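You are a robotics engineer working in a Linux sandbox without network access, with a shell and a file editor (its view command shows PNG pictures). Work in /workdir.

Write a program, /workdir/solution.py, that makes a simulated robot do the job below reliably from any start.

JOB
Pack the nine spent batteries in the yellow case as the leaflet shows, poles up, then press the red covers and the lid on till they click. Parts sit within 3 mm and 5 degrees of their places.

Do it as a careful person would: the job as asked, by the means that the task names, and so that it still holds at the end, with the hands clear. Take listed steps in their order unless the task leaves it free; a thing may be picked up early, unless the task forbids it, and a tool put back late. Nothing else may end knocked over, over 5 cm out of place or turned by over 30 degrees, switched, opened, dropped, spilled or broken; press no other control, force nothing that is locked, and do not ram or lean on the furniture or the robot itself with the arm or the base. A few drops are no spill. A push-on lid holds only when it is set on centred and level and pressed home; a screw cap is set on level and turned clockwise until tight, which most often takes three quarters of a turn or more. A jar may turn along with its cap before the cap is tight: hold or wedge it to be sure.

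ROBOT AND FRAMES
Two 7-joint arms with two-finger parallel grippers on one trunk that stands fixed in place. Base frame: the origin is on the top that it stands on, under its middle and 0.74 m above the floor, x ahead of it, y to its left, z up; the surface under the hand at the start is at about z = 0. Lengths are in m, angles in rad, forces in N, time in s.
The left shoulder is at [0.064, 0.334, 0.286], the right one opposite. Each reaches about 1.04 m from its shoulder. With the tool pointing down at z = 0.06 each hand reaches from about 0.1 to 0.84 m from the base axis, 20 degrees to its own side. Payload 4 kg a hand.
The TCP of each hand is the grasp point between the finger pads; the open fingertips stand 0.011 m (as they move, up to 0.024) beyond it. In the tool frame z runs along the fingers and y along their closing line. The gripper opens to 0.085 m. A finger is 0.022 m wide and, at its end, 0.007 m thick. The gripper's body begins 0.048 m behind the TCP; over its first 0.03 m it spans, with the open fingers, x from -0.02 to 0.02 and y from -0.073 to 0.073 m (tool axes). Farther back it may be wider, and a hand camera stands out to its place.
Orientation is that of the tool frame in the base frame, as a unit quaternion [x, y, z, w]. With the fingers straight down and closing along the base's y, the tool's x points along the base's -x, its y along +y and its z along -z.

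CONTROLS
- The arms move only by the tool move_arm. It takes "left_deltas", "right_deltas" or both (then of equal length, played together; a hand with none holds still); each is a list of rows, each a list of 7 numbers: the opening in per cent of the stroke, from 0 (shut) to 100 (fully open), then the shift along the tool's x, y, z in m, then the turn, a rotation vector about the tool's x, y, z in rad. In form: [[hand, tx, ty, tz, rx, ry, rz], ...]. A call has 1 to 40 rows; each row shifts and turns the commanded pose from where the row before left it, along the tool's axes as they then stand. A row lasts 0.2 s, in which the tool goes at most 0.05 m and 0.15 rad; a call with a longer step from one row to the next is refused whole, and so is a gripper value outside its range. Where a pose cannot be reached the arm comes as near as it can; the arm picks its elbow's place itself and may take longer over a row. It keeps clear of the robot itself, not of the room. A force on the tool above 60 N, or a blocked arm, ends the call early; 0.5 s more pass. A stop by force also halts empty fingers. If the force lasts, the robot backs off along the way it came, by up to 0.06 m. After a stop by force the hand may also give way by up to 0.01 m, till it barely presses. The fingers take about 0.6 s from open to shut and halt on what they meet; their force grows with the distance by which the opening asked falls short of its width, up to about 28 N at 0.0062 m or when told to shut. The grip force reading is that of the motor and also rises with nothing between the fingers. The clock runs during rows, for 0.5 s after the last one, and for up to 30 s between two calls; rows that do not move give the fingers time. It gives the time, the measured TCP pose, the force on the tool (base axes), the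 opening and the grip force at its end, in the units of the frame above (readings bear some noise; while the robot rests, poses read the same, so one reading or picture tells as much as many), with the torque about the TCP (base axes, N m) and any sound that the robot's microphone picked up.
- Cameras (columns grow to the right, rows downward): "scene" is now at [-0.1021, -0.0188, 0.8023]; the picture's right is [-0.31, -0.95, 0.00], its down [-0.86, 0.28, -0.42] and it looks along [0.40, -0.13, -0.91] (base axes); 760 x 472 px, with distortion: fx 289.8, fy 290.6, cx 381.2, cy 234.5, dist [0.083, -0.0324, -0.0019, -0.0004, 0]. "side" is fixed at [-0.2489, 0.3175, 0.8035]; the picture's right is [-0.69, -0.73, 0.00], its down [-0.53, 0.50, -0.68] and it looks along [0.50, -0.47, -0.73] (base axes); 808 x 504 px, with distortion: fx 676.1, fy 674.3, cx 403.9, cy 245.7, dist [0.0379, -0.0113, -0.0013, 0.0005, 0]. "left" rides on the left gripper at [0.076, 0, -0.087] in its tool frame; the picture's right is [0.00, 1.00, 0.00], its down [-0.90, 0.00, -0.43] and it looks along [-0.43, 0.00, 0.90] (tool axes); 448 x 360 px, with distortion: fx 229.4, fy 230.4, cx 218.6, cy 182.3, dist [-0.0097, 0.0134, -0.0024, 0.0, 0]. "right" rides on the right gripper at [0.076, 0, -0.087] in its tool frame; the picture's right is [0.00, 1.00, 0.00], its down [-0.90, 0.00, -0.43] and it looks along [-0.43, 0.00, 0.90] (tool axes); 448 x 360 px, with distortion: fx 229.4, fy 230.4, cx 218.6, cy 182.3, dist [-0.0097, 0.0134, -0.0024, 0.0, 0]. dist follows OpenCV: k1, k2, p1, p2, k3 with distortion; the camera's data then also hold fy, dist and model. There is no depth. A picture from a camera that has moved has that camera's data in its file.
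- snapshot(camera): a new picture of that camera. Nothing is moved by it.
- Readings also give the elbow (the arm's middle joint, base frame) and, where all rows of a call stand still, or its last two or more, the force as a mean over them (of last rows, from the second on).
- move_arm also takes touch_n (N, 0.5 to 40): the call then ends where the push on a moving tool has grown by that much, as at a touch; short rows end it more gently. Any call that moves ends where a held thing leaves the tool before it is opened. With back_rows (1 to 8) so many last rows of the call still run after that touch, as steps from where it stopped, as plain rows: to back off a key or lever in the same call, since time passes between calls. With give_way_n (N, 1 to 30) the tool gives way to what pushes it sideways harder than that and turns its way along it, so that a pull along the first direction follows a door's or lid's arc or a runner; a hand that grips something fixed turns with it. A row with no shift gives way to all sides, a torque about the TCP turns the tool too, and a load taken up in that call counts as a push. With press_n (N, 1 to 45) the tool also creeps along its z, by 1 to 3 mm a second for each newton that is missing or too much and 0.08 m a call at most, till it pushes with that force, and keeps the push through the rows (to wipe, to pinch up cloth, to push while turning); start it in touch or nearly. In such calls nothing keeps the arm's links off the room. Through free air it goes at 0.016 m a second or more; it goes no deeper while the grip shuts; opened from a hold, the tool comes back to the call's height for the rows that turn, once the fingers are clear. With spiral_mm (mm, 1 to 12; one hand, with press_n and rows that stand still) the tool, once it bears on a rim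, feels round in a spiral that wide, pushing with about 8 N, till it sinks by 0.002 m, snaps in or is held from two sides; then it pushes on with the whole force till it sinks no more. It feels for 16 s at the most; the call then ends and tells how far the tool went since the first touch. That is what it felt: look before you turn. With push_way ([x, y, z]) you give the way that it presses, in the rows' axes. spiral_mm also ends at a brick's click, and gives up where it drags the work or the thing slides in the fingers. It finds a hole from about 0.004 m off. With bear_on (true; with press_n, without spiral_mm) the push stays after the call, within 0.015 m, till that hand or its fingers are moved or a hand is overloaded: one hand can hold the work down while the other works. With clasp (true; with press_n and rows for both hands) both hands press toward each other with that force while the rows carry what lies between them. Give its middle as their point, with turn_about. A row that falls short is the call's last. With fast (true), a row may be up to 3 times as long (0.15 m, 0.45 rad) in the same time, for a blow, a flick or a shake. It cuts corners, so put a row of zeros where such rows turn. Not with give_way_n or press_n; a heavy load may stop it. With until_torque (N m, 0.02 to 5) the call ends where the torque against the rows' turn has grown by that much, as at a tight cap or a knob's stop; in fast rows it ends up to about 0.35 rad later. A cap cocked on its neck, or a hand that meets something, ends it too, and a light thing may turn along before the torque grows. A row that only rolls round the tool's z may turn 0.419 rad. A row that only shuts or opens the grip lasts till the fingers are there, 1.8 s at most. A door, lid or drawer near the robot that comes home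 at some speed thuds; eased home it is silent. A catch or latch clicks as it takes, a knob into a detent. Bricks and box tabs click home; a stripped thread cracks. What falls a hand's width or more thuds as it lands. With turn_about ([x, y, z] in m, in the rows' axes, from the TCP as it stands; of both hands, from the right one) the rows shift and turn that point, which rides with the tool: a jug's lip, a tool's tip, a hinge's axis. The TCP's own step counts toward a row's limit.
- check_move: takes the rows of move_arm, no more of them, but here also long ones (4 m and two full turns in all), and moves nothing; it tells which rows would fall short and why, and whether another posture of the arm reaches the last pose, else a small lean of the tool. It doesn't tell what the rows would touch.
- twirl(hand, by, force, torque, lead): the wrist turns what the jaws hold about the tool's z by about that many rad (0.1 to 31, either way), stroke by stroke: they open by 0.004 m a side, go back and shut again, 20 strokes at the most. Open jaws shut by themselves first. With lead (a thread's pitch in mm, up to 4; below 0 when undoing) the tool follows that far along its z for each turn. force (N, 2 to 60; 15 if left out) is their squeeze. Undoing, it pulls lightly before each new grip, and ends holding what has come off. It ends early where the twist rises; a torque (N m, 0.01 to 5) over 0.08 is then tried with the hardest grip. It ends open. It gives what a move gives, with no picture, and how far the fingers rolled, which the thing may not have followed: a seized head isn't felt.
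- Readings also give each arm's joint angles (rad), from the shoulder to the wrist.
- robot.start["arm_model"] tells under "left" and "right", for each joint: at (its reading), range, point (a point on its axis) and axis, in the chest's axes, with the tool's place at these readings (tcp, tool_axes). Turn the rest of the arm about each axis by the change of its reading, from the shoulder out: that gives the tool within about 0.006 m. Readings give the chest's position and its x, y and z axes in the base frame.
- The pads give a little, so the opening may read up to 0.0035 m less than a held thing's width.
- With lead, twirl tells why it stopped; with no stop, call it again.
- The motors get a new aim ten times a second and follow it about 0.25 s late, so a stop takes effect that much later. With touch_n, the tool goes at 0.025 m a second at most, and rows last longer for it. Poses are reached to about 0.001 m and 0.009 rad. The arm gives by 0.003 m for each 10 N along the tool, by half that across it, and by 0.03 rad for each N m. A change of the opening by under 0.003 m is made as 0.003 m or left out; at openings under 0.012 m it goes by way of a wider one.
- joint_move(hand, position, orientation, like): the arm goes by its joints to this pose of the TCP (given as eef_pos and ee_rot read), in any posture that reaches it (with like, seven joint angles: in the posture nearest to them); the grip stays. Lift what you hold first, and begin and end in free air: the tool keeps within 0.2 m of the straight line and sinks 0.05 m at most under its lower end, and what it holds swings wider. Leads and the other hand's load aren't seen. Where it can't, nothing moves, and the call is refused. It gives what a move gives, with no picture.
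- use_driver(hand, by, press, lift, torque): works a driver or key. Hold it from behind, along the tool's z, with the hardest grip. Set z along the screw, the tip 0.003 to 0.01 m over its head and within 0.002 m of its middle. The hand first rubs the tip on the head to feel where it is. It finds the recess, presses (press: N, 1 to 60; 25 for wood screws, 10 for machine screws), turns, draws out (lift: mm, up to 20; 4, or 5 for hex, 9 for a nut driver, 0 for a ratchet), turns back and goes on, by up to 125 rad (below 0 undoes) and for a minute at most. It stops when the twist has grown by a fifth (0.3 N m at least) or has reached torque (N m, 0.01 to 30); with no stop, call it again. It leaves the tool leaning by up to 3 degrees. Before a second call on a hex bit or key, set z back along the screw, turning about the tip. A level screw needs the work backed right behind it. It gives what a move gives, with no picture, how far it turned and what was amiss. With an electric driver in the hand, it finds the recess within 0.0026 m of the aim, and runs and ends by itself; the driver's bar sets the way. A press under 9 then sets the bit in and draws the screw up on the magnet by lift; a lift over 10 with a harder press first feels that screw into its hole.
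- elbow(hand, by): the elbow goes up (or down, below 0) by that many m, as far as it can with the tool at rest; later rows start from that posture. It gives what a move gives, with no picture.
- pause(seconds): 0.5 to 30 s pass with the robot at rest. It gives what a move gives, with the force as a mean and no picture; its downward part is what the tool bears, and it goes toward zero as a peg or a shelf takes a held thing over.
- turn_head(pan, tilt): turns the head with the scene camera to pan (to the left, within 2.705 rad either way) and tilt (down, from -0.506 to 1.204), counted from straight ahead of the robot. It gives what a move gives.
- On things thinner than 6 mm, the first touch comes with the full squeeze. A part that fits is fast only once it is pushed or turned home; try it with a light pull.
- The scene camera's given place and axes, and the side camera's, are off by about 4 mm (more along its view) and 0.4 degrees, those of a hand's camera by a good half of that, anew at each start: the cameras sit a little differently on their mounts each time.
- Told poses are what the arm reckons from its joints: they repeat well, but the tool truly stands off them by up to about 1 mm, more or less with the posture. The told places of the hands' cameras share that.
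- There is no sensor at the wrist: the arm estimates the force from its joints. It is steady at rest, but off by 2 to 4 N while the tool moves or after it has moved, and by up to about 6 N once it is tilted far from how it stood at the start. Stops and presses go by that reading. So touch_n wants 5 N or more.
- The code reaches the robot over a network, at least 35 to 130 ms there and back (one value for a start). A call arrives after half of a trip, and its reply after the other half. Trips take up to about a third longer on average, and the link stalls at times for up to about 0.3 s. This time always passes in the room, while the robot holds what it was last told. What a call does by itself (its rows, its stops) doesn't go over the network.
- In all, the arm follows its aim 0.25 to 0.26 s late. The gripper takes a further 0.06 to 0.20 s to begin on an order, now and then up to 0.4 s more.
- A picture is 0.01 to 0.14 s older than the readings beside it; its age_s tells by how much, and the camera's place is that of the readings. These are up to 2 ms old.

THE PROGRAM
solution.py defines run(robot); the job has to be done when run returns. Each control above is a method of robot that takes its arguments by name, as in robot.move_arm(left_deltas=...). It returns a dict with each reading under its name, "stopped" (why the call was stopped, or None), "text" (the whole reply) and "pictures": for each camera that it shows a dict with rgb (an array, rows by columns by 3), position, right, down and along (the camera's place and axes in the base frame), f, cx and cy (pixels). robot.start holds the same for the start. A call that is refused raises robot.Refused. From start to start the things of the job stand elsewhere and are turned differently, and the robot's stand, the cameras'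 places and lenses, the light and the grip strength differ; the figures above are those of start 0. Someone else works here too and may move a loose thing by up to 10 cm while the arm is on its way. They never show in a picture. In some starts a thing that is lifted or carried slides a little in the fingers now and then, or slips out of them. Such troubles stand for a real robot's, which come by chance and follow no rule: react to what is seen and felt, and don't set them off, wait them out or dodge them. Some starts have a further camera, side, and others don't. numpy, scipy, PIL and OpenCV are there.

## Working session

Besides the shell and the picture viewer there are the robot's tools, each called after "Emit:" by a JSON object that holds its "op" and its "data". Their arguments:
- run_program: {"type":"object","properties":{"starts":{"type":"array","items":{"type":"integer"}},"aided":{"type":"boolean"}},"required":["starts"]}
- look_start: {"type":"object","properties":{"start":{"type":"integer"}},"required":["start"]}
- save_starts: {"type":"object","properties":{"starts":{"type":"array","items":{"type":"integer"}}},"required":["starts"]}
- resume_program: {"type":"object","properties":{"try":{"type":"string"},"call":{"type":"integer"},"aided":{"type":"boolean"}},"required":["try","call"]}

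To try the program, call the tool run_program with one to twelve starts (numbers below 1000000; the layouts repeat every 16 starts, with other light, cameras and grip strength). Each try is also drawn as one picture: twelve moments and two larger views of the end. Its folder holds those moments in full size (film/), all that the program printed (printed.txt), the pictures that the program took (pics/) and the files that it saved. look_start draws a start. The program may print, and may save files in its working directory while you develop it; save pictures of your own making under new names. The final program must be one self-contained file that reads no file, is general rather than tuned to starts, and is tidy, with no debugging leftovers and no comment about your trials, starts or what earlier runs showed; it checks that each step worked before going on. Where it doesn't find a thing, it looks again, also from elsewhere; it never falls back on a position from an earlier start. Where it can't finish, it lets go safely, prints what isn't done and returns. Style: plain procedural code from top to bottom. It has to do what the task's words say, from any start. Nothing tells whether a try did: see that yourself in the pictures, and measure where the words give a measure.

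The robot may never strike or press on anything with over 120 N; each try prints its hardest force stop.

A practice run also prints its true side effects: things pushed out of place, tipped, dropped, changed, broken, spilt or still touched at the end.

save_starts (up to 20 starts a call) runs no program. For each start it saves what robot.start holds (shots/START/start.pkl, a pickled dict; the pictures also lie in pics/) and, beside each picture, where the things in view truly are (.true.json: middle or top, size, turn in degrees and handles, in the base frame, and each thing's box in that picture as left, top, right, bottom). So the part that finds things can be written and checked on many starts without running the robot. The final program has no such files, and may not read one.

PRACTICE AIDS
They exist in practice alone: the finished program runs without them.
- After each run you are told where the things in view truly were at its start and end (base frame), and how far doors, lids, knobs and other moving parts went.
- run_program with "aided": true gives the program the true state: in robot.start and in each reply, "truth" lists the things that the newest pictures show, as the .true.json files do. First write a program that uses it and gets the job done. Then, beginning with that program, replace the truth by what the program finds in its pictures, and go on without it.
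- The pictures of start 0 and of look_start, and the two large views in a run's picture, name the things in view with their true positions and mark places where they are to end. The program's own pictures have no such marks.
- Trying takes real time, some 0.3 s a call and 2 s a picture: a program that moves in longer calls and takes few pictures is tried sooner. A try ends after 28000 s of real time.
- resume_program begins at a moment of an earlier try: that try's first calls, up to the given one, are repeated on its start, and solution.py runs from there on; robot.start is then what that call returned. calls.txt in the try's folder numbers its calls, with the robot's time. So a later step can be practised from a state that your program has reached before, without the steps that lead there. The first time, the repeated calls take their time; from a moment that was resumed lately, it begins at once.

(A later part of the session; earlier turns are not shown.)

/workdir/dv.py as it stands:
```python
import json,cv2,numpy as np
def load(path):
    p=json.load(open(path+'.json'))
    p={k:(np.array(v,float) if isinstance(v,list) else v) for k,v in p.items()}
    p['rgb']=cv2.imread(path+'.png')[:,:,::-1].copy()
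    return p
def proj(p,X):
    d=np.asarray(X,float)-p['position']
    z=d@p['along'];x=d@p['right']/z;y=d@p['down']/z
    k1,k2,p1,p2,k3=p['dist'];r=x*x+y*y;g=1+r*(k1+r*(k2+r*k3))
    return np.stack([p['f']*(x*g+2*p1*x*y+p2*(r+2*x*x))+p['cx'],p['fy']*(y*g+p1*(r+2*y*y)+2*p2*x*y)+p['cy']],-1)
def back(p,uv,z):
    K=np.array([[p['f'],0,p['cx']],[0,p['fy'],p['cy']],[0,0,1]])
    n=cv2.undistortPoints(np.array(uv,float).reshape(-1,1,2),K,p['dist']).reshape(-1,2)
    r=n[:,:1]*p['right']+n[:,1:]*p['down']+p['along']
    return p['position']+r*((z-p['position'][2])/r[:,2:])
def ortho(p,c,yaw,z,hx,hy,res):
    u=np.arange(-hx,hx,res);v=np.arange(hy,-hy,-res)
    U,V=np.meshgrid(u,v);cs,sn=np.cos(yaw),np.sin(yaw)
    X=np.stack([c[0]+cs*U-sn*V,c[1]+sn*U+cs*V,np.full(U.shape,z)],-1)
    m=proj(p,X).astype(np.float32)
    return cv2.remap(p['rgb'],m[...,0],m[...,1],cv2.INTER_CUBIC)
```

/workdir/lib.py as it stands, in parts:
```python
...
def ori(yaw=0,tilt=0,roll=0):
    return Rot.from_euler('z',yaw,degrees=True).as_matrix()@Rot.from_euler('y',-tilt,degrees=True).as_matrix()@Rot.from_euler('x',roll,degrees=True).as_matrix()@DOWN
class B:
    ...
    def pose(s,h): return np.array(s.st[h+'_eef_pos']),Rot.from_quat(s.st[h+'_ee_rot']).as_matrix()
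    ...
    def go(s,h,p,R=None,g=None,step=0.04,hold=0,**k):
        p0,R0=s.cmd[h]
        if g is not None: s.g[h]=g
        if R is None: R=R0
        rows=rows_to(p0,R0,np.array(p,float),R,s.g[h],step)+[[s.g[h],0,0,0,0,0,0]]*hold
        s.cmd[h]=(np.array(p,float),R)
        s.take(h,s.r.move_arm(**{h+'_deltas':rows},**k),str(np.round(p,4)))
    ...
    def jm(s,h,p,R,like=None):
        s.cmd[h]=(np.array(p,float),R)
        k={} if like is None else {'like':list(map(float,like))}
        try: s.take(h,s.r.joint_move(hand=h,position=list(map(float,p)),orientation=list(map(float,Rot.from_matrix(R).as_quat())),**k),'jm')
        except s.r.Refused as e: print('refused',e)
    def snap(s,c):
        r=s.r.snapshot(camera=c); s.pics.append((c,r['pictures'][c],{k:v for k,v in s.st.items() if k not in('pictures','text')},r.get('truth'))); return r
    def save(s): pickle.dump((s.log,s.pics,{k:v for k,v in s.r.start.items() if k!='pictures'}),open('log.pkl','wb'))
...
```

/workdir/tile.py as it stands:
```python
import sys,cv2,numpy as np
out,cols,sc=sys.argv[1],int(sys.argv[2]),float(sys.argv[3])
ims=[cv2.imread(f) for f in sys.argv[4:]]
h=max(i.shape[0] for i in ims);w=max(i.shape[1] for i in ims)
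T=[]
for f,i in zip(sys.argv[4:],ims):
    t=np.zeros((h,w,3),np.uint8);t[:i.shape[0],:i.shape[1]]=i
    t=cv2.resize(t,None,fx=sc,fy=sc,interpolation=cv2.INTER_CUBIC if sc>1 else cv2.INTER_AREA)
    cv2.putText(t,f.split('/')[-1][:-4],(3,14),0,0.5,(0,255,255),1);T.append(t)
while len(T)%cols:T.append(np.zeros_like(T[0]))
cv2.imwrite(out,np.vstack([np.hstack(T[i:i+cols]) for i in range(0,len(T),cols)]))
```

```bash
cd /workdir; cat $(ls -d runs/* | tail -1)/printed.txt | head -34 | sed 's/err \[0. 0. 0. 0. 0. 0.\]//; s/(left hand): the force on the tool changed//'| cut -c1-260
```

```text
12.5 r jm err [-0.3 -0.1 -0.2  1.4 -1.4 -2.8] F [-1.2, -1.8, 0.4] w 0.0853 0.0   [-0.087, 0.112, 0.035, 1.443, -0.007, 1.587, 1.688]
17.6 l [ 0.119 -0.191  0.056] err [-0.5  0.7 -0.9  2.2 -5.9 -3.1] F [2.1, -1.2, 0.4] w 0.0428 0.1   
19.3 l grip err [-0.4  0.6 -0.7  3.1  2.5 -3.1] F [2.0, -1.2, -0.1] w 0.0172 27.8   
0 0 25.2 l [ 0.202  -0.1271  0.05  ]  F [0.2, -0.1, 1.5] w 0.0172 28.3 STOP in row 8  [0.2021, -0.1268, 0.0632]  
0.001 0 27.7 l [ 0.2021 -0.1281  0.05  ]  F [0.5, -0.6, -1.2] w 0.0168 27.5 STOP in row 4  [0.2026, -0.1272, 0.0862]  
0.002 0 30.2 l [ 0.2021 -0.1291  0.05  ]  F [1.5, -0.4, 0.5] w 0.0168 27.9 STOP in row 3  [0.2018, -0.1298, 0.0882]  
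-0.001 0 33.7 l [ 0.2019 -0.1261  0.05  ]  F [0.4, 0.4, 1.3] w 0.0168 27.8 STOP in row 8  [0.202, -0.1268, 0.0632]  
-0.002 0 36.7 l [ 0.2019 -0.1251  0.05  ]  F [1.0, -2.9, -0.8] w 0.0168 27.4 STOP in row 6  [0.2013, -0.1254, 0.0724]  
0 0.001 40.1 l [ 0.203 -0.127  0.05 ]  F [-1.2, -1.1, 1.8] w 0.0168 28.0 STOP in row 8  [0.2024, -0.1261, 0.0633]  
0 -0.001 43.6 l [ 0.201  -0.1271  0.05  ]  F [-0.9, -0.3, 0.8] w 0.0168 28.0 STOP in row 8  [0.2019, -0.1267, 0.0635]  
0 0.002 46.0 l [ 0.204  -0.1269  0.05  ]  F [0.9, -0.4, 2.4] w 0.0168 27.4 STOP in row 3  [0.2033, -0.1269, 0.0866]  
0 -0.002 48.5 l [ 0.2    -0.1272  0.05  ]  F [-0.9, -0.2, -1.4] w 0.0168 27.3 STOP in row 4  [0.2011, -0.127, 0.0859]  
0 0 52.0 l [ 0.202  -0.1271  0.05  ]  F [-0.3, 1.6, 1.7] w 0.0168 27.6 STOP in row 8  [0.2016, -0.1268, 0.0633]  
53.1 l grip err [ 0.   0.  -0.1  0.   0.   0. ] F [0.0, 0.4, 1.1] w 0.038 0.1   
[('battery case', [0.234, -0.097, 0.017], -86.0, 0), ('block battery', [0.202, -0.128, 0.032], -86.0, 0), ('block battery', [0.34, -0.417, 0.024], 126.0, 0), ('block battery', [0.214, -0.335, 0.024], -127.0, 0), ('block battery', [0.351, -0.35, 0.024], 132.0, 
every row is in reach
SHORT [ -5.9  20.8  -1.4   4.3   1.  106.7]
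SHORT [-2.3 13.8 64.2 -2.9 -2.7  8.5]
62.9 l [ 0.284 -0.311  0.026] err [-2.3 13.8 64.2 -2.9 -2.7  8.5] F [1.1, -0.2, -1.9] w 0.0428 0.1   
64.1 l grip err [ 0.1  0.1 -0.3  0.   0.   0. ] F [1.2, -0.1, -2.0] w 0.0 23.0   
SHORT [ -2.1  12.7 -36.5   0.    0.    0. ]
0.002 0 69.8 l [ 0.2021 -0.1291  0.06  ]  F [0.7, 0.7, 0.7] w 0.0 17.6 STOP in row 4  [0.2018, -0.129, 0.08]  
-0.002 0 72.5 l [ 0.2019 -0.1251  0.06  ]  F [-0.3, 0.3, 0.9] w 0.0 18.2 STOP in row 4  [0.2012, -0.1255, 0.08]  
0 0.002 75.1 l [ 0.204  -0.1269  0.06  ]  F [0.4, 0.6, 0.4] w 0.0 21.9 STOP in row 4  [0.204, -0.1265, 0.0801]  
0 -0.002 77.8 l [ 0.2    -0.1272  0.06  ]  F [0.3, 0.4, 0.0] w 0.0 17.7 STOP in row 4  [0.2006, -0.1269, 0.0802]  
0.001 0 80.4 l [ 0.2021 -0.1281  0.06  ]  F [0.4, -0.2, 0.9] w 0.0 18.3 STOP in row 4  [0.2024, -0.1284, 0.08]  
-0.001 0 83.1 l [ 0.2019 -0.1261  0.06  ]  F [1.6, 1.2, -0.3] w 0.0 18.2 STOP in row 4  [0.2017, -0.1257, 0.0799]  
0 0.001 85.7 l [ 0.203 -0.127  0.06 ]  F [0.9, 1.2, 1.6] w 0.0 22.2 STOP in row 4  [0.2028, -0.1275, 0.0801]  
0 -0.001 88.4 l [ 0.201  -0.1271  0.06  ]  F [1.1, 0.3, 0.3] w 0.0 17.6 STOP in row 4  [0.201, -0.1263, 0.0799]  
0 0 91.0 l [ 0.202  -0.1271  0.06  ]  F [-0.7, 0.1, 0.0] w 0.0 17.6 STOP in row 4  [0.2024, -0.1275, 0.0801]  
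92.6 l rel err [ 0.  -0.1 -0.3 -1.5  1.4  0. ] F [-0.9, 2.4, 8.7] w 0.0 18.2   
[ 0.2024 -0.1276  0.0798]
94.2 l rel err [ 0.  -0.2 -0.5 -1.5  1.4  0. ] F [-1.1, 3.7, 13.2] w 0.0 17.5   
[ 0.2024 -0.1277  0.0796]
```

```bash
cd /workdir; python3 - <<'EOF'
from dv import *
import pickle
for s in range(16):
    p=load(f'shots/{s}/pics/000_side'); print(s,p['position'],p['f'],proj(p,[0,0,0.1]).round(),p['rgb'].shape)
log,pics,st=pickle.load(open('runs/007_start0/log.pkl','rb'))
for h,t,d in log:
    if 55<d['time_s']<68: print(d['time_s'],t,d['left_eef_pos'],d['left_joint angles'])
EOF
python3 tile.py v/a.png 2 0.95 shots/{3,6,9,14}/pics/000_side.png
```

```text
0 [-0.2489  0.3175  0.8035] 676.1 [456. 410.] (504, 808, 3)
1 [0.021  0.1416 0.9138] 683.7 [490. 703.] (504, 808, 3)
2 [-0.0419  0.2857  0.921 ] 482.7 [492. 375.] (504, 808, 3)
3 [-0.2156  0.365   0.6864] 547.7 [460. 365.] (504, 808, 3)
4 [-0.2145  0.4617  0.7062] 604.2 [495. 342.] (504, 808, 3)
5 [0.4061 0.5127 0.8225] 617.7 [581. 248.] (504, 808, 3)
6 [-0.1395  0.4029  0.7472] 587.2 [501. 392.] (504, 808, 3)
7 [-0.3118  0.4377  1.1564] 683.7 [447. 397.] (504, 808, 3)
8 [-0.18    0.3345  0.8738] 683.7 [455. 399.] (504, 808, 3)
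9 [-0.1328  0.2604  0.9229] 621.0 [479. 399.] (504, 808, 3)
10 [-0.1162  0.2996  0.8502] 586.1 [453. 402.] (504, 808, 3)
11 [-0.2513  0.421   0.686 ] 680.2 [458. 375.] (504, 808, 3)
12 [-0.1012  0.3618  0.6463] 683.7 [474. 534.] (504, 808, 3)
13 [-0.2351  0.2753  0.7018] 642.1 [445. 471.] (504, 808, 3)
14 [-0.1241  0.2335  0.902 ] 633.9 [447. 434.] (504, 808, 3)
15 [-0.1244  0.2151  0.8558] 657.0 [433. 531.] (504, 808, 3)
55.7 [ 0.15 -0.2   0.13] [0.1498, -0.201, 0.1288] [1.018, 0.833, -0.723, 1.403, 0.574, 1.124, 2.503]
57.1 [ 0.05  -0.241  0.13 ] [0.0505, -0.2419, 0.1297] [1.346, 0.682, -0.513, 1.663, 0.794, 0.705, 2.037]
59.2 [ 0.25 -0.2   0.13] [0.2509, -0.2001, 0.129] [0.876, 0.874, -0.7, 1.299, 0.565, 1.171, 2.714]
61.8 [ 0.284 -0.311  0.13 ] [0.2781, -0.2902, 0.1286] [0.922, 1.442, -1.833, 0.794, 1.662, 1.85, 3.061]
62.9 [ 0.284 -0.311  0.026] [0.2817, -0.2972, 0.0902] [0.911, 1.454, -1.691, 0.794, 1.573, 1.74, 3.058]
64.1 grip [0.2818, -0.2971, 0.0899] [0.911, 1.456, -1.691, 0.796, 1.574, 1.74, 3.058]
64.9 [ 0.284 -0.311  0.13 ] [0.2819, -0.2983, 0.0935] [0.916, 1.449, -1.691, 0.782, 1.571, 1.744, 3.065]
66.9 [ 0.202  -0.1271  0.13  ] [0.2018, -0.1265, 0.1298] [0.604, 1.354, -1.751, 1.632, 1.339, 1.731, 2.36]
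```

View /workdir/v/a.png

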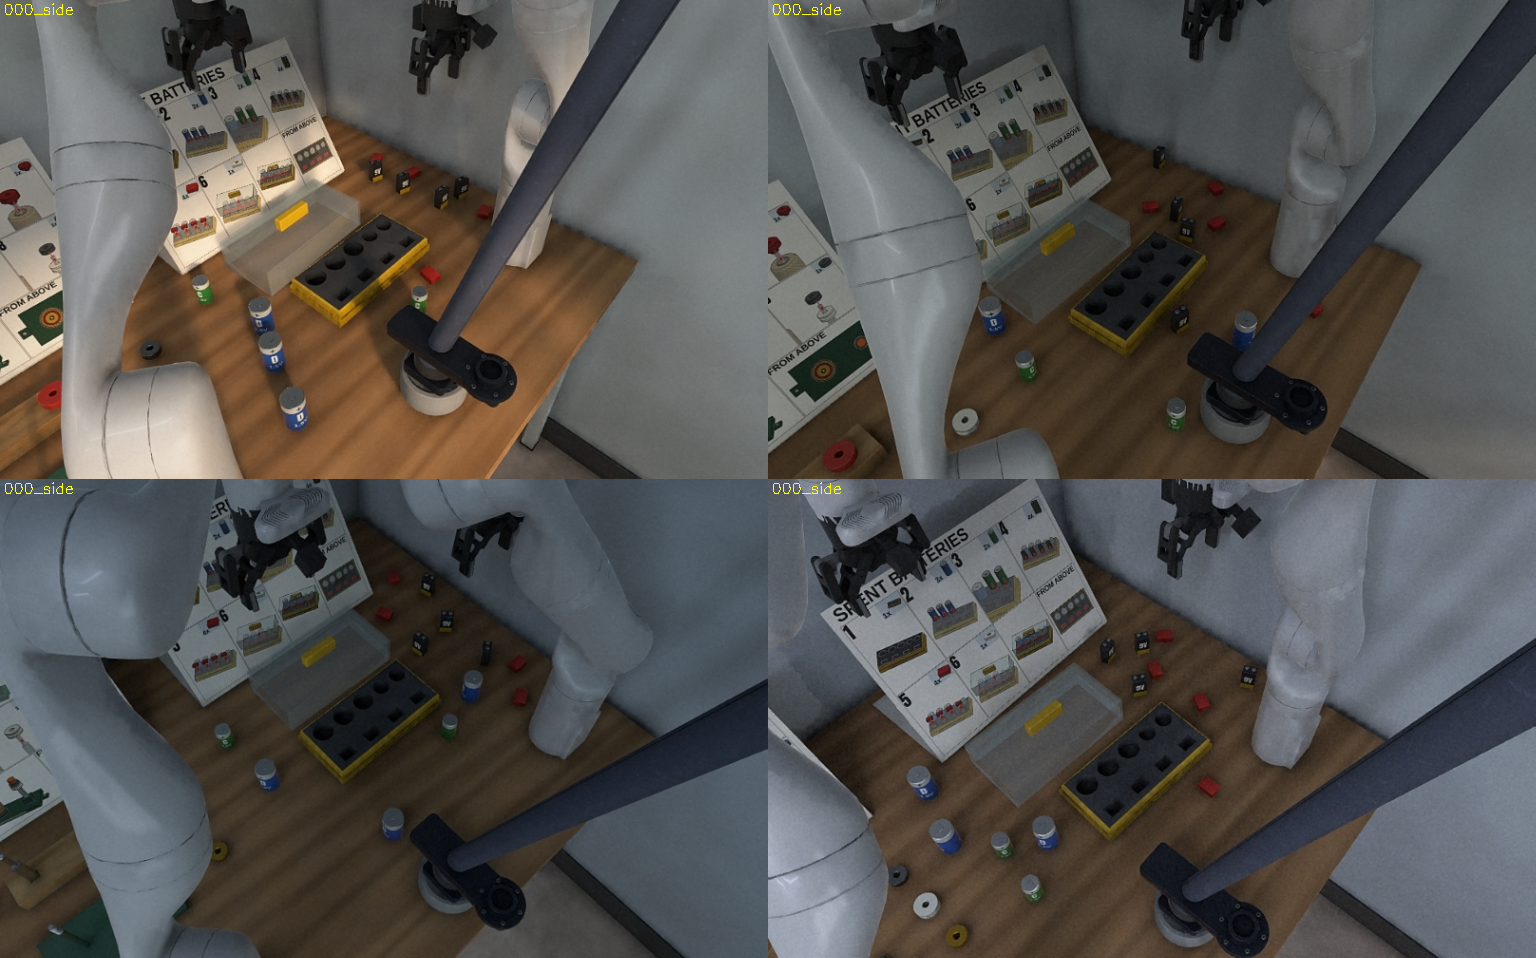

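```bash
cd /workdir; python3 - <<'EOF'
from dv import *
np.set_printoptions(precision=3,suppress=True)
off={3:(0,0),6:(768,0),9:(0,479),14:(768,479)}
def tri(obs):
    A=np.zeros((3,3));b=np.zeros(3)
    for s,uv in obs.items():
        p=load(f'shots/{s}/pics/000_side'); uv=(np.array(uv)-off[s])/0.95
        d=back(p,uv,0)[0]-p['position'];d/=np.linalg.norm(d);M=np.eye(3)-np.outer(d,d);A+=M;b+=M@p['position']
    return np.linalg.solve(A,b)
print('front-left',tri({3:(387,323),6:(1187,355),9:(410,828),14:(1140,861)}))
print('front-right',tri({3:(404,307),6:(1205,333),9:(432,813),14:(1162,843)}))
print('mast foot',tri({3:(442,341),6:(1247,365),9:(459,859),14:(1194,888)}))
print('ring',tri({3:(492,367),6:(1301,396),9:(503,898),14:(1245,924)}))
for s,uv in {3:(435,414),6:(1236,443),9:(447,913)}.items(): print(back(load(f'shots/{s}/pics/000_side'),(np.array(uv)-off[s])/.95,0))
EOF
python3 - <<'EOF'
import cv2,numpy as np
a=cv2.imread('/workdir/shots/5/pics/000_side.png')
cv2.imwrite('/workdir/v/a.png',cv2.resize((255*(a/255.)**.7).astype(np.uint8),None,fx=1.5,fy=1.5,interpolation=cv2.INTER_CUBIC))
EOF
```

```text
front-left [0.081 0.012 0.091]
front-right [ 0.074 -0.024  0.102]
mast foot [-0.005  0.002  0.121]
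ring [-0.08  -0.001  0.125]
[[-0.028  0.033  0.   ]]
[[-0.023  0.043  0.   ]]
[[-0.035  0.04   0.   ]]
```

View /workdir/v/a.png

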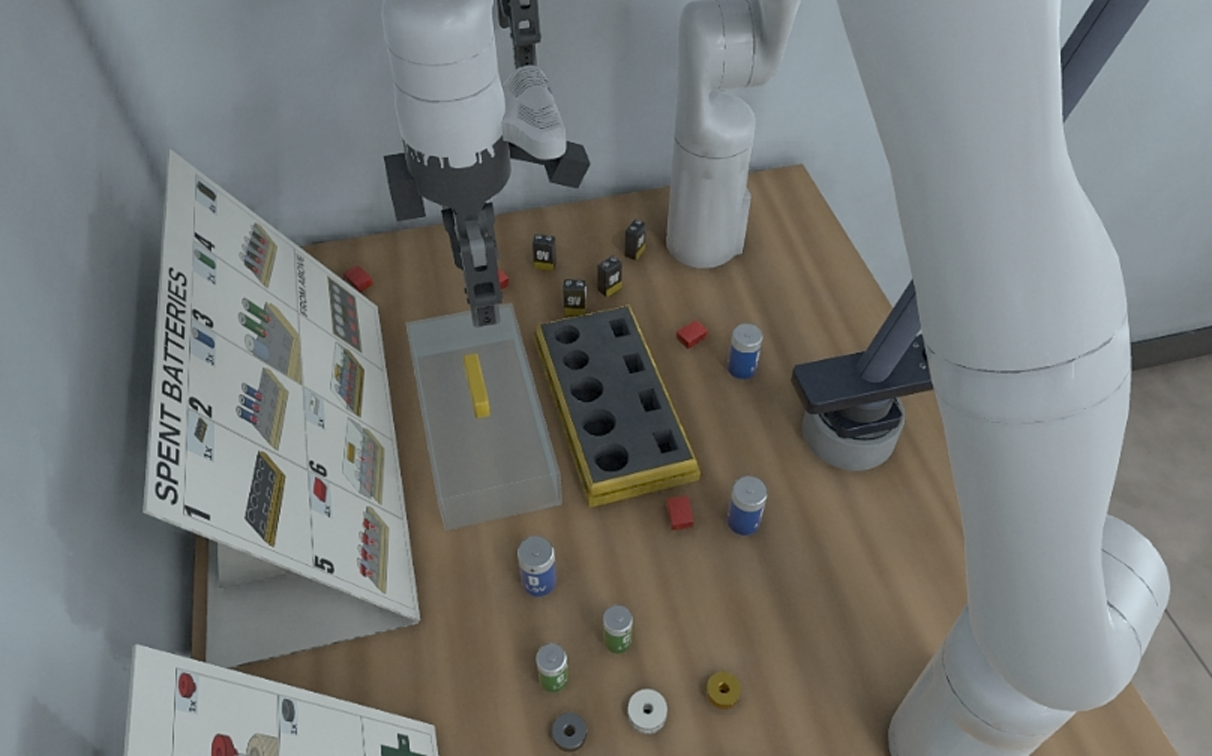

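```bash
cd /workdir; cat > solution.py <<'EOF'
import sys; sys.path.insert(0,'/workdir')
from lib import *
def run(robot):
    b=B(robot,1)
    b.go('left',[0.30,0.0,0.25],ori(0),g=50)
    R=ori(90,64.5)
    b.jm('right',[0.30,-0.22,0.385],R)
    print(b.st['right_joint angles'])
    b.snap('right')
    b.go('left',[0.30,0.0,0.25],ori(-90),hold=1); b.snap('right')
    b.go('left',[0.30,0.0,0.25],ori(-45),hold=1); b.snap('right');b.snap('side');b.snap('scene')
    b.go('left',[0.30,0.25,0.25],ori(-45),hold=1)
    b.go('right',[0.30,-0.22,0.385],ori(120,75),hold=1); b.snap('right')
    b.go('left',[0.28,0.02,0.14],ori(-90),hold=1)
    b.go('left',[0.06,0.2,0.14],ori(-90,45),hold=1); b.snap('left')
    b.go('left',[0.12,0.05,0.25],ori(-120,0),hold=1); b.snap('left')
    b.save()
EOF
```

```text
(no output)
```

Emit:
{"op": "run_program", "data": {"starts": [1]}}

```text
start 1: the program ran to its end; ended at 22 s after 17 calls; force stops 0; side effects: none; picture: runs/008_start1/film.png
truly, at the start (base frame, m): battery case middle [0.302, -0.479, 0.017], turned -89.0 degrees; large round battery middle [0.311, -0.312, 0.031], turned -25.0 degrees; large round battery middle [0.338, -0.223, 0.031], turned 87.0 degrees; large round battery middle [0.23, -0.284, 0.031], turned -169.0 degrees; medium round battery middle [0.466, -0.288, 0.025], turned 166.0 degrees; medium round battery middle [0.114, -0.409, 0.025], turned -115.0 degrees; block battery middle [0.398, -0.728, 0.024], turned -118.0 degrees; block battery middle [0.101, -0.562, 0.024], turned -6.0 degrees; block battery middle [0.331, -0.695, 0.024], turned -3.0 degrees; block battery middle [0.449, -0.676, 0.024], turned -100.0 degrees; pole cover middle [0.431, -0.624, 0.007], turned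 128.0 degrees; pole cover middle [0.148, -0.659, 0.007], turned 35.0 degrees; pole cover middle [0.513, -0.755, 0.007], turned 166.0 degrees; pole cover middle [0.252, -0.669, 0.007], turned -64.0 degrees; battery case lid middle [0.443, -0.455, 0.043], turned -90.0 degrees; centring cone middle [0.428, 0.02, 0.027], turned -90.0 degrees
truly, at the end (base frame, m): battery case middle [0.302, -0.479, 0.017], turned -89.0 degrees; large round battery middle [0.311, -0.312, 0.031], turned -25.0 degrees; large round battery middle [0.338, -0.223, 0.031], turned 87.0 degrees; large round battery middle [0.23, -0.284, 0.031], turned -169.0 degrees; medium round battery middle [0.466, -0.288, 0.025], turned 166.0 degrees; medium round battery middle [0.114, -0.409, 0.025], turned -115.0 degrees; block battery middle [0.398, -0.728, 0.024], turned -118.0 degrees; block battery middle [0.101, -0.562, 0.024], turned -6.0 degrees; block battery middle [0.331, -0.695, 0.024], turned -3.0 degrees; block battery middle [0.449, -0.676, 0.024], turned -100.0 degrees; pole cover middle [0.431, -0.624, 0.007], turned 128.0 degrees; pole cover middle [0.148, -0.659, 0.007], turned 35.0 degrees; pole cover middle [0.513, -0.755, 0.007], turned 166.0 degrees; pole cover middle [0.252, -0.669, 0.007], turned -64.0 degrees; battery case lid middle [0.443, -0.455, 0.043], turned -90.0 degrees; spindle thumb nut middle [0.278, -0.11, 0.008], turned -90.0 degrees
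1.2 l [0.3  0.   0.25] err [-0.6 -0.2 -0.1 -2.  -4.   0. ] F [1.6, 0.6, 0.7] w 0.0423 0.0   
5.2 r jm err [-0.1  0.   0.   1.6 -0.   0. ] F [0.4, -1.1, -3.6] w 0.0853 0.1   
[-0.78, 0.105, -0.175, 2.105, -0.838, 1.723, -0.74]
9.1 l [0.3  0.   0.25] err [ 0.2 -0.5 -0.1 -4.2 -1.4 -2.8] F [-1.2, -0.1, 1.2] w 0.0423 0.0   
11.4 l [0.3  0.   0.25] err [ 0.2 -0.4 -0.5 -3.4 -2.9  3.2] F [0.6, 0.2, -0.1] w 0.0423 0.1   
13.9 l [0.3  0.25 0.25] err [-0.3  0.7 -0.9 -5.2 -2.2  1.4] F [-0.1, -0.6, -0.8] w 0.0423 0.0   
15.7 r [ 0.3   -0.22   0.385] err [-0.1 -0.2  0.3 -1.9 -0.6  3. ] F [0.4, -0.5, -5.0] w 0.0853 0.0   
18.0 l [0.28 0.02 0.14] err [-0.3  0.1 -0.5  5.7 -2.8  1.4] F [1.7, 1.1, 3.1] w 0.0423 0.0   
SHORT [ 126.6 -103.5    0.5  454.4   -0.8    1.9]
19.8 l [0.06 0.2  0.14] err [ 126.6 -103.5    0.5  454.4   -0.8    1.9] F [1.3, -0.2, -0.6] w 0.0423 0.0   
21.7 l [0.12 0.05 0.25] err [-0.3  0.6  0.  -4.5 -0.3 -1.7] F [0.2, 0.8, 0.2] w 0.0423 0.1
```

```bash
cd /workdir; mkdir -p src; cat > src/kin.py <<'EOF'
# ---------------------------------------------------------------- kinematics

def turn_z(angle):
    c, s = np.cos(angle), np.sin(angle)
    return np.array([[c, -s, 0.0], [s, c, 0.0], [0.0, 0.0, 1.0]])


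def turn_y(angle):
    c, s = np.cos(angle), np.sin(angle)
    return np.array([[c, 0.0, s], [0.0, 1.0, 0.0], [-s, 0.0, c]])


def tool_axes(yaw, lean=0.0):
    """Tool pointing down, its camera looking toward yaw; lean swings the fingertips that way."""
    return turn_z(yaw) @ turn_y(-lean) @ np.diag([-1.0, 1.0, -1.0])


def forward(hand, q):
    """Joint points, joint axes, TCP and tool axes for each row of joint angles."""
    model = S.arm[hand]
    q = np.atleast_2d(q)
    rot, shift = np.tile(np.eye(3), (len(q), 1, 1)), np.tile(S.chest, (len(q), 1))
    points, axes = [], []
    for i in range(7):
        point, axis = model['point'][i], model['axis'][i] / np.linalg.norm(model['axis'][i])
        points.append(rot @ point + shift)
        axes.append(rot @ axis)
        cross = np.cross(np.eye(3), axis)
        angle = (q[:, i] - model['at'][i])[:, None, None]
        rot = rot @ (np.eye(3) + np.sin(angle) * cross + (1 - np.cos(angle)) * (cross @ cross))
        shift = points[-1] - rot @ point
    return np.stack(points, 1), np.stack(axes, 1), rot @ model['tcp'] + shift, rot @ model['tool_axes'].T


def inverse(hand, q, place, axes, rounds=6):
    """Least-motion steps from each row of q to its tool pose. Gives the angles and which arrived."""
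    q = np.array(np.atleast_2d(q), float)
    for i in range(rounds + 1):
        points, joint_axes, tcp, tool = forward(hand, q)
        miss = np.hstack([place - tcp, Rotation.from_matrix(axes @ tool.transpose(0, 2, 1)).as_rotvec()])
        if i == rounds:
            return q, (np.abs(miss) * [1, 1, 1, 0.3, 0.3, 0.3]).max(1) < 0.0006
        jacobian = np.concatenate([np.cross(joint_axes, tcp[:, None] - points), joint_axes], 2)
        gram = jacobian.transpose(0, 2, 1) @ jacobian + 1e-5 * np.eye(6)
        step = (jacobian @ np.linalg.solve(gram, miss[..., None]))[..., 0]
        q += step / np.maximum(1.0, np.abs(step).max(1, keepdims=True) / 0.3)


# ---------------------------------------------------------------- the robot's shape

def tip_reach(opening):
    """How far the fingertips stand beyond the TCP."""
    return np.sqrt(0.0575 ** 2 - (opening / 2 - 0.0057) ** 2) - 0.0333


def hand_balls(opening):
    """Rows of x, y, z, radius in the tool frame that fill the gripper and its camera."""
    half, tip = opening / 2, tip_reach(opening)
    knuckle = np.array([0.0552 + 0.081 * opening, -0.0635 - 0.28 * opening])
    elbow = np.array([half + 0.0255, tip - 0.051])
    balls = [(0, 0, -0.115, 0.04), (0, 0, -0.145, 0.04), (0.082, 0, -0.1, 0.021), (0.05, 0, -0.125, 0.015),
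             (-0.05, 0, -0.1, 0.017), (-0.05, 0, -0.13, 0.017)]
    for side in (-1, 1):
        balls += [(x, side * (half + 0.004), tip - z, 0.0045) for x in (-0.0075, 0.0075) for z in (0.004, 0.014, 0.026)]
        balls += [(0, side * (half + 0.008), tip - 0.04, 0.0135), (0, side * (half + 0.004) * 0.7, -0.05, 0.019),
                  (0, side * 0.012, -0.085, 0.032), (0.058, side * 0.024, -0.165, 0.023)]
        balls += [(0, side * y, z, 0.013) for y, z in np.linspace(elbow - [0.004, 0], knuckle - [0.002, 0], 4)]
    return np.array(balls)


def robot_balls(hand, q, carried):
    """Centres (rows of q, balls, 3) and radii of the moving arm, then of the balls carried on the tool."""
    points, axes, tcp, tool = forward(hand, q)
    centres, radii = [], []
    for first, last, share, hinge, spread, radius in ARM_BALLS:
        middle = points[:, first] + share * (points[:, last] - points[:, first])
        for side in (-spread, spread) if spread else (0.0,):
            centres.append(middle + side * axes[:, hinge])
            radii.append(radius)
    on_tool = tcp[:, None] + carried[:, :3] @ tool.transpose(0, 2, 1)
    return np.concatenate([np.stack(centres, 1), on_tool], 1), np.r_[radii, carried[:, 3]]


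def prism(centre, half, radius=0.0, axes=np.eye(3)):
    """A box of these half sizes, widened by radius along its own x and y."""
    return np.r_[centre, half, radius, np.ravel(axes)]


def gaps(points, solid):
    """Distance from each point to a prism; below zero inside it."""
    local = np.abs((points - solid[:3]) @ solid[7:].reshape(3, 3)) - solid[3:6]
    x, y, z = local[..., 0], local[..., 1], local[..., 2]
    flat = np.hypot(np.maximum(x, 0), np.maximum(y, 0)) + np.minimum(np.maximum(x, y), 0) - solid[6]
    return np.hypot(np.maximum(flat, 0), np.maximum(z, 0)) + np.minimum(np.maximum(flat, z), 0)


def trunk_solids():
    """The arms' bases and the head's post."""
    solids = [prism([0, 0, 0.05], [0, 0, 0.05], 0.05), prism([-0.02, 0, 0.11], [0.085, 0.022, 0.013], 0.008),
              prism([-0.025, 0, 0.46], [0, 0, 0.35], 0.02, turn_y(-0.06))]
    for hand in HANDS:
        foot = S.arm[hand]['point'][0] + S.chest
        solids.append(prism([foot[0] - 0.005, foot[1], 0.13], [0.005, 0, 0.13], 0.047))
    return solids
EOF
cat > src/head.py <<'EOF'
from types import SimpleNamespace

import cv2
import numpy as np
from scipy.spatial.transform import Rotation

HANDS = ('left', 'right')
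# Balls along an arm: between two joints, share of the way, the hinge they flank, how far off, radius.
ARM_BALLS = [(1, 3, 0.0, 1, 0.025, 0.052), (1, 3, 0.17, 1, 0.027, 0.047), (1, 3, 0.33, 1, 0.012, 0.048), (1, 3, 0.5, 1, 0, 0.05),
             (1, 3, 0.67, 3, 0.012, 0.048), (1, 3, 0.83, 3, 0.027, 0.047), (1, 3, 1.0, 3, 0.025, 0.052),
             (3, 5, 0.22, 3, 0.027, 0.044), (3, 5, 0.44, 3, 0.012, 0.04), (3, 5, 0.64, 3, 0, 0.04), (3, 5, 0.82, 5, 0.018, 0.038),
             (3, 5, 1.0, 5, 0.02, 0.04), (5, 6, 0.3, 5, 0.018, 0.038), (5, 6, 0.56, 5, 0, 0.04), (5, 6, 0.8, 5, 0, 0.04)]
S = SimpleNamespace()
EOF
cat > ov.py <<'EOF'
import pickle,sys
from dv import *
exec(open('src/head.py').read()+open('src/kin.py').read())
log,pics,st=pickle.load(open(sys.argv[1],'rb'))
S.arm={h:{k:np.array(v,float) for k,v in m.items()} for h,m in st['arm_model'].items()};S.chest=np.array(st['chest position'])
out=[]
for i in map(int,sys.argv[2:]):
    c,p,s,t=pics[i]; k=900/p['rgb'].shape[1]
    im=cv2.resize((255*(p['rgb']/255.)**.6).astype(np.uint8),None,fx=k,fy=k,interpolation=cv2.INTER_CUBIC)
    for h in HANDS:
        if h==c: continue
        C,r=robot_balls(h,s[h+'_joint angles'],hand_balls(s[h+'_width']))
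        for x,rr in zip(C[0],r):
            d=x-p['position']
            if d@p['along']<0.05: continue
            u=np.cross(d,[0.1,0.2,1]);u/=np.linalg.norm(u);v=np.cross(d,u);v/=np.linalg.norm(v);a=np.linspace(0,6.28,24)[:,None]
            cv2.polylines(im,[np.clip((proj(p,x+rr*(np.cos(a)*u+np.sin(a)*v))+.5)*k,-9999,9999).astype(np.int32)],True,(0,255,0))
    for so in trunk_solids():
        a=np.arange(24)*np.pi/12+.01
        L=np.stack([np.sign(np.cos(a))*so[3]+so[6]*np.cos(a),np.sign(np.sin(a))*so[4]+so[6]*np.sin(a),0*a],1)
        for z in np.linspace(-so[5],so[5],2 if so[5]<.2 else 8):
            X=(L+[0,0,z])@so[7:].reshape(3,3).T+so[:3]
            if ((X-p['position'])@p['along']).min()>0.05: cv2.polylines(im,[np.clip((proj(p,X)+.5)*k,-9999,9999).astype(np.int32)],True,(255,0,255))
    t=np.zeros((723,900,3),np.uint8);t[:im.shape[0]]=im[:723];out.append(t)
cv2.imwrite('v/a.png',np.vstack([np.hstack(out[i:i+2]) for i in range(0,len(out),2)])[:,:,::-1])
EOF
python3 ov.py $(ls -d runs/* | tail -1)/log.pkl 0 1 5 6
```

```text
(no output)
```

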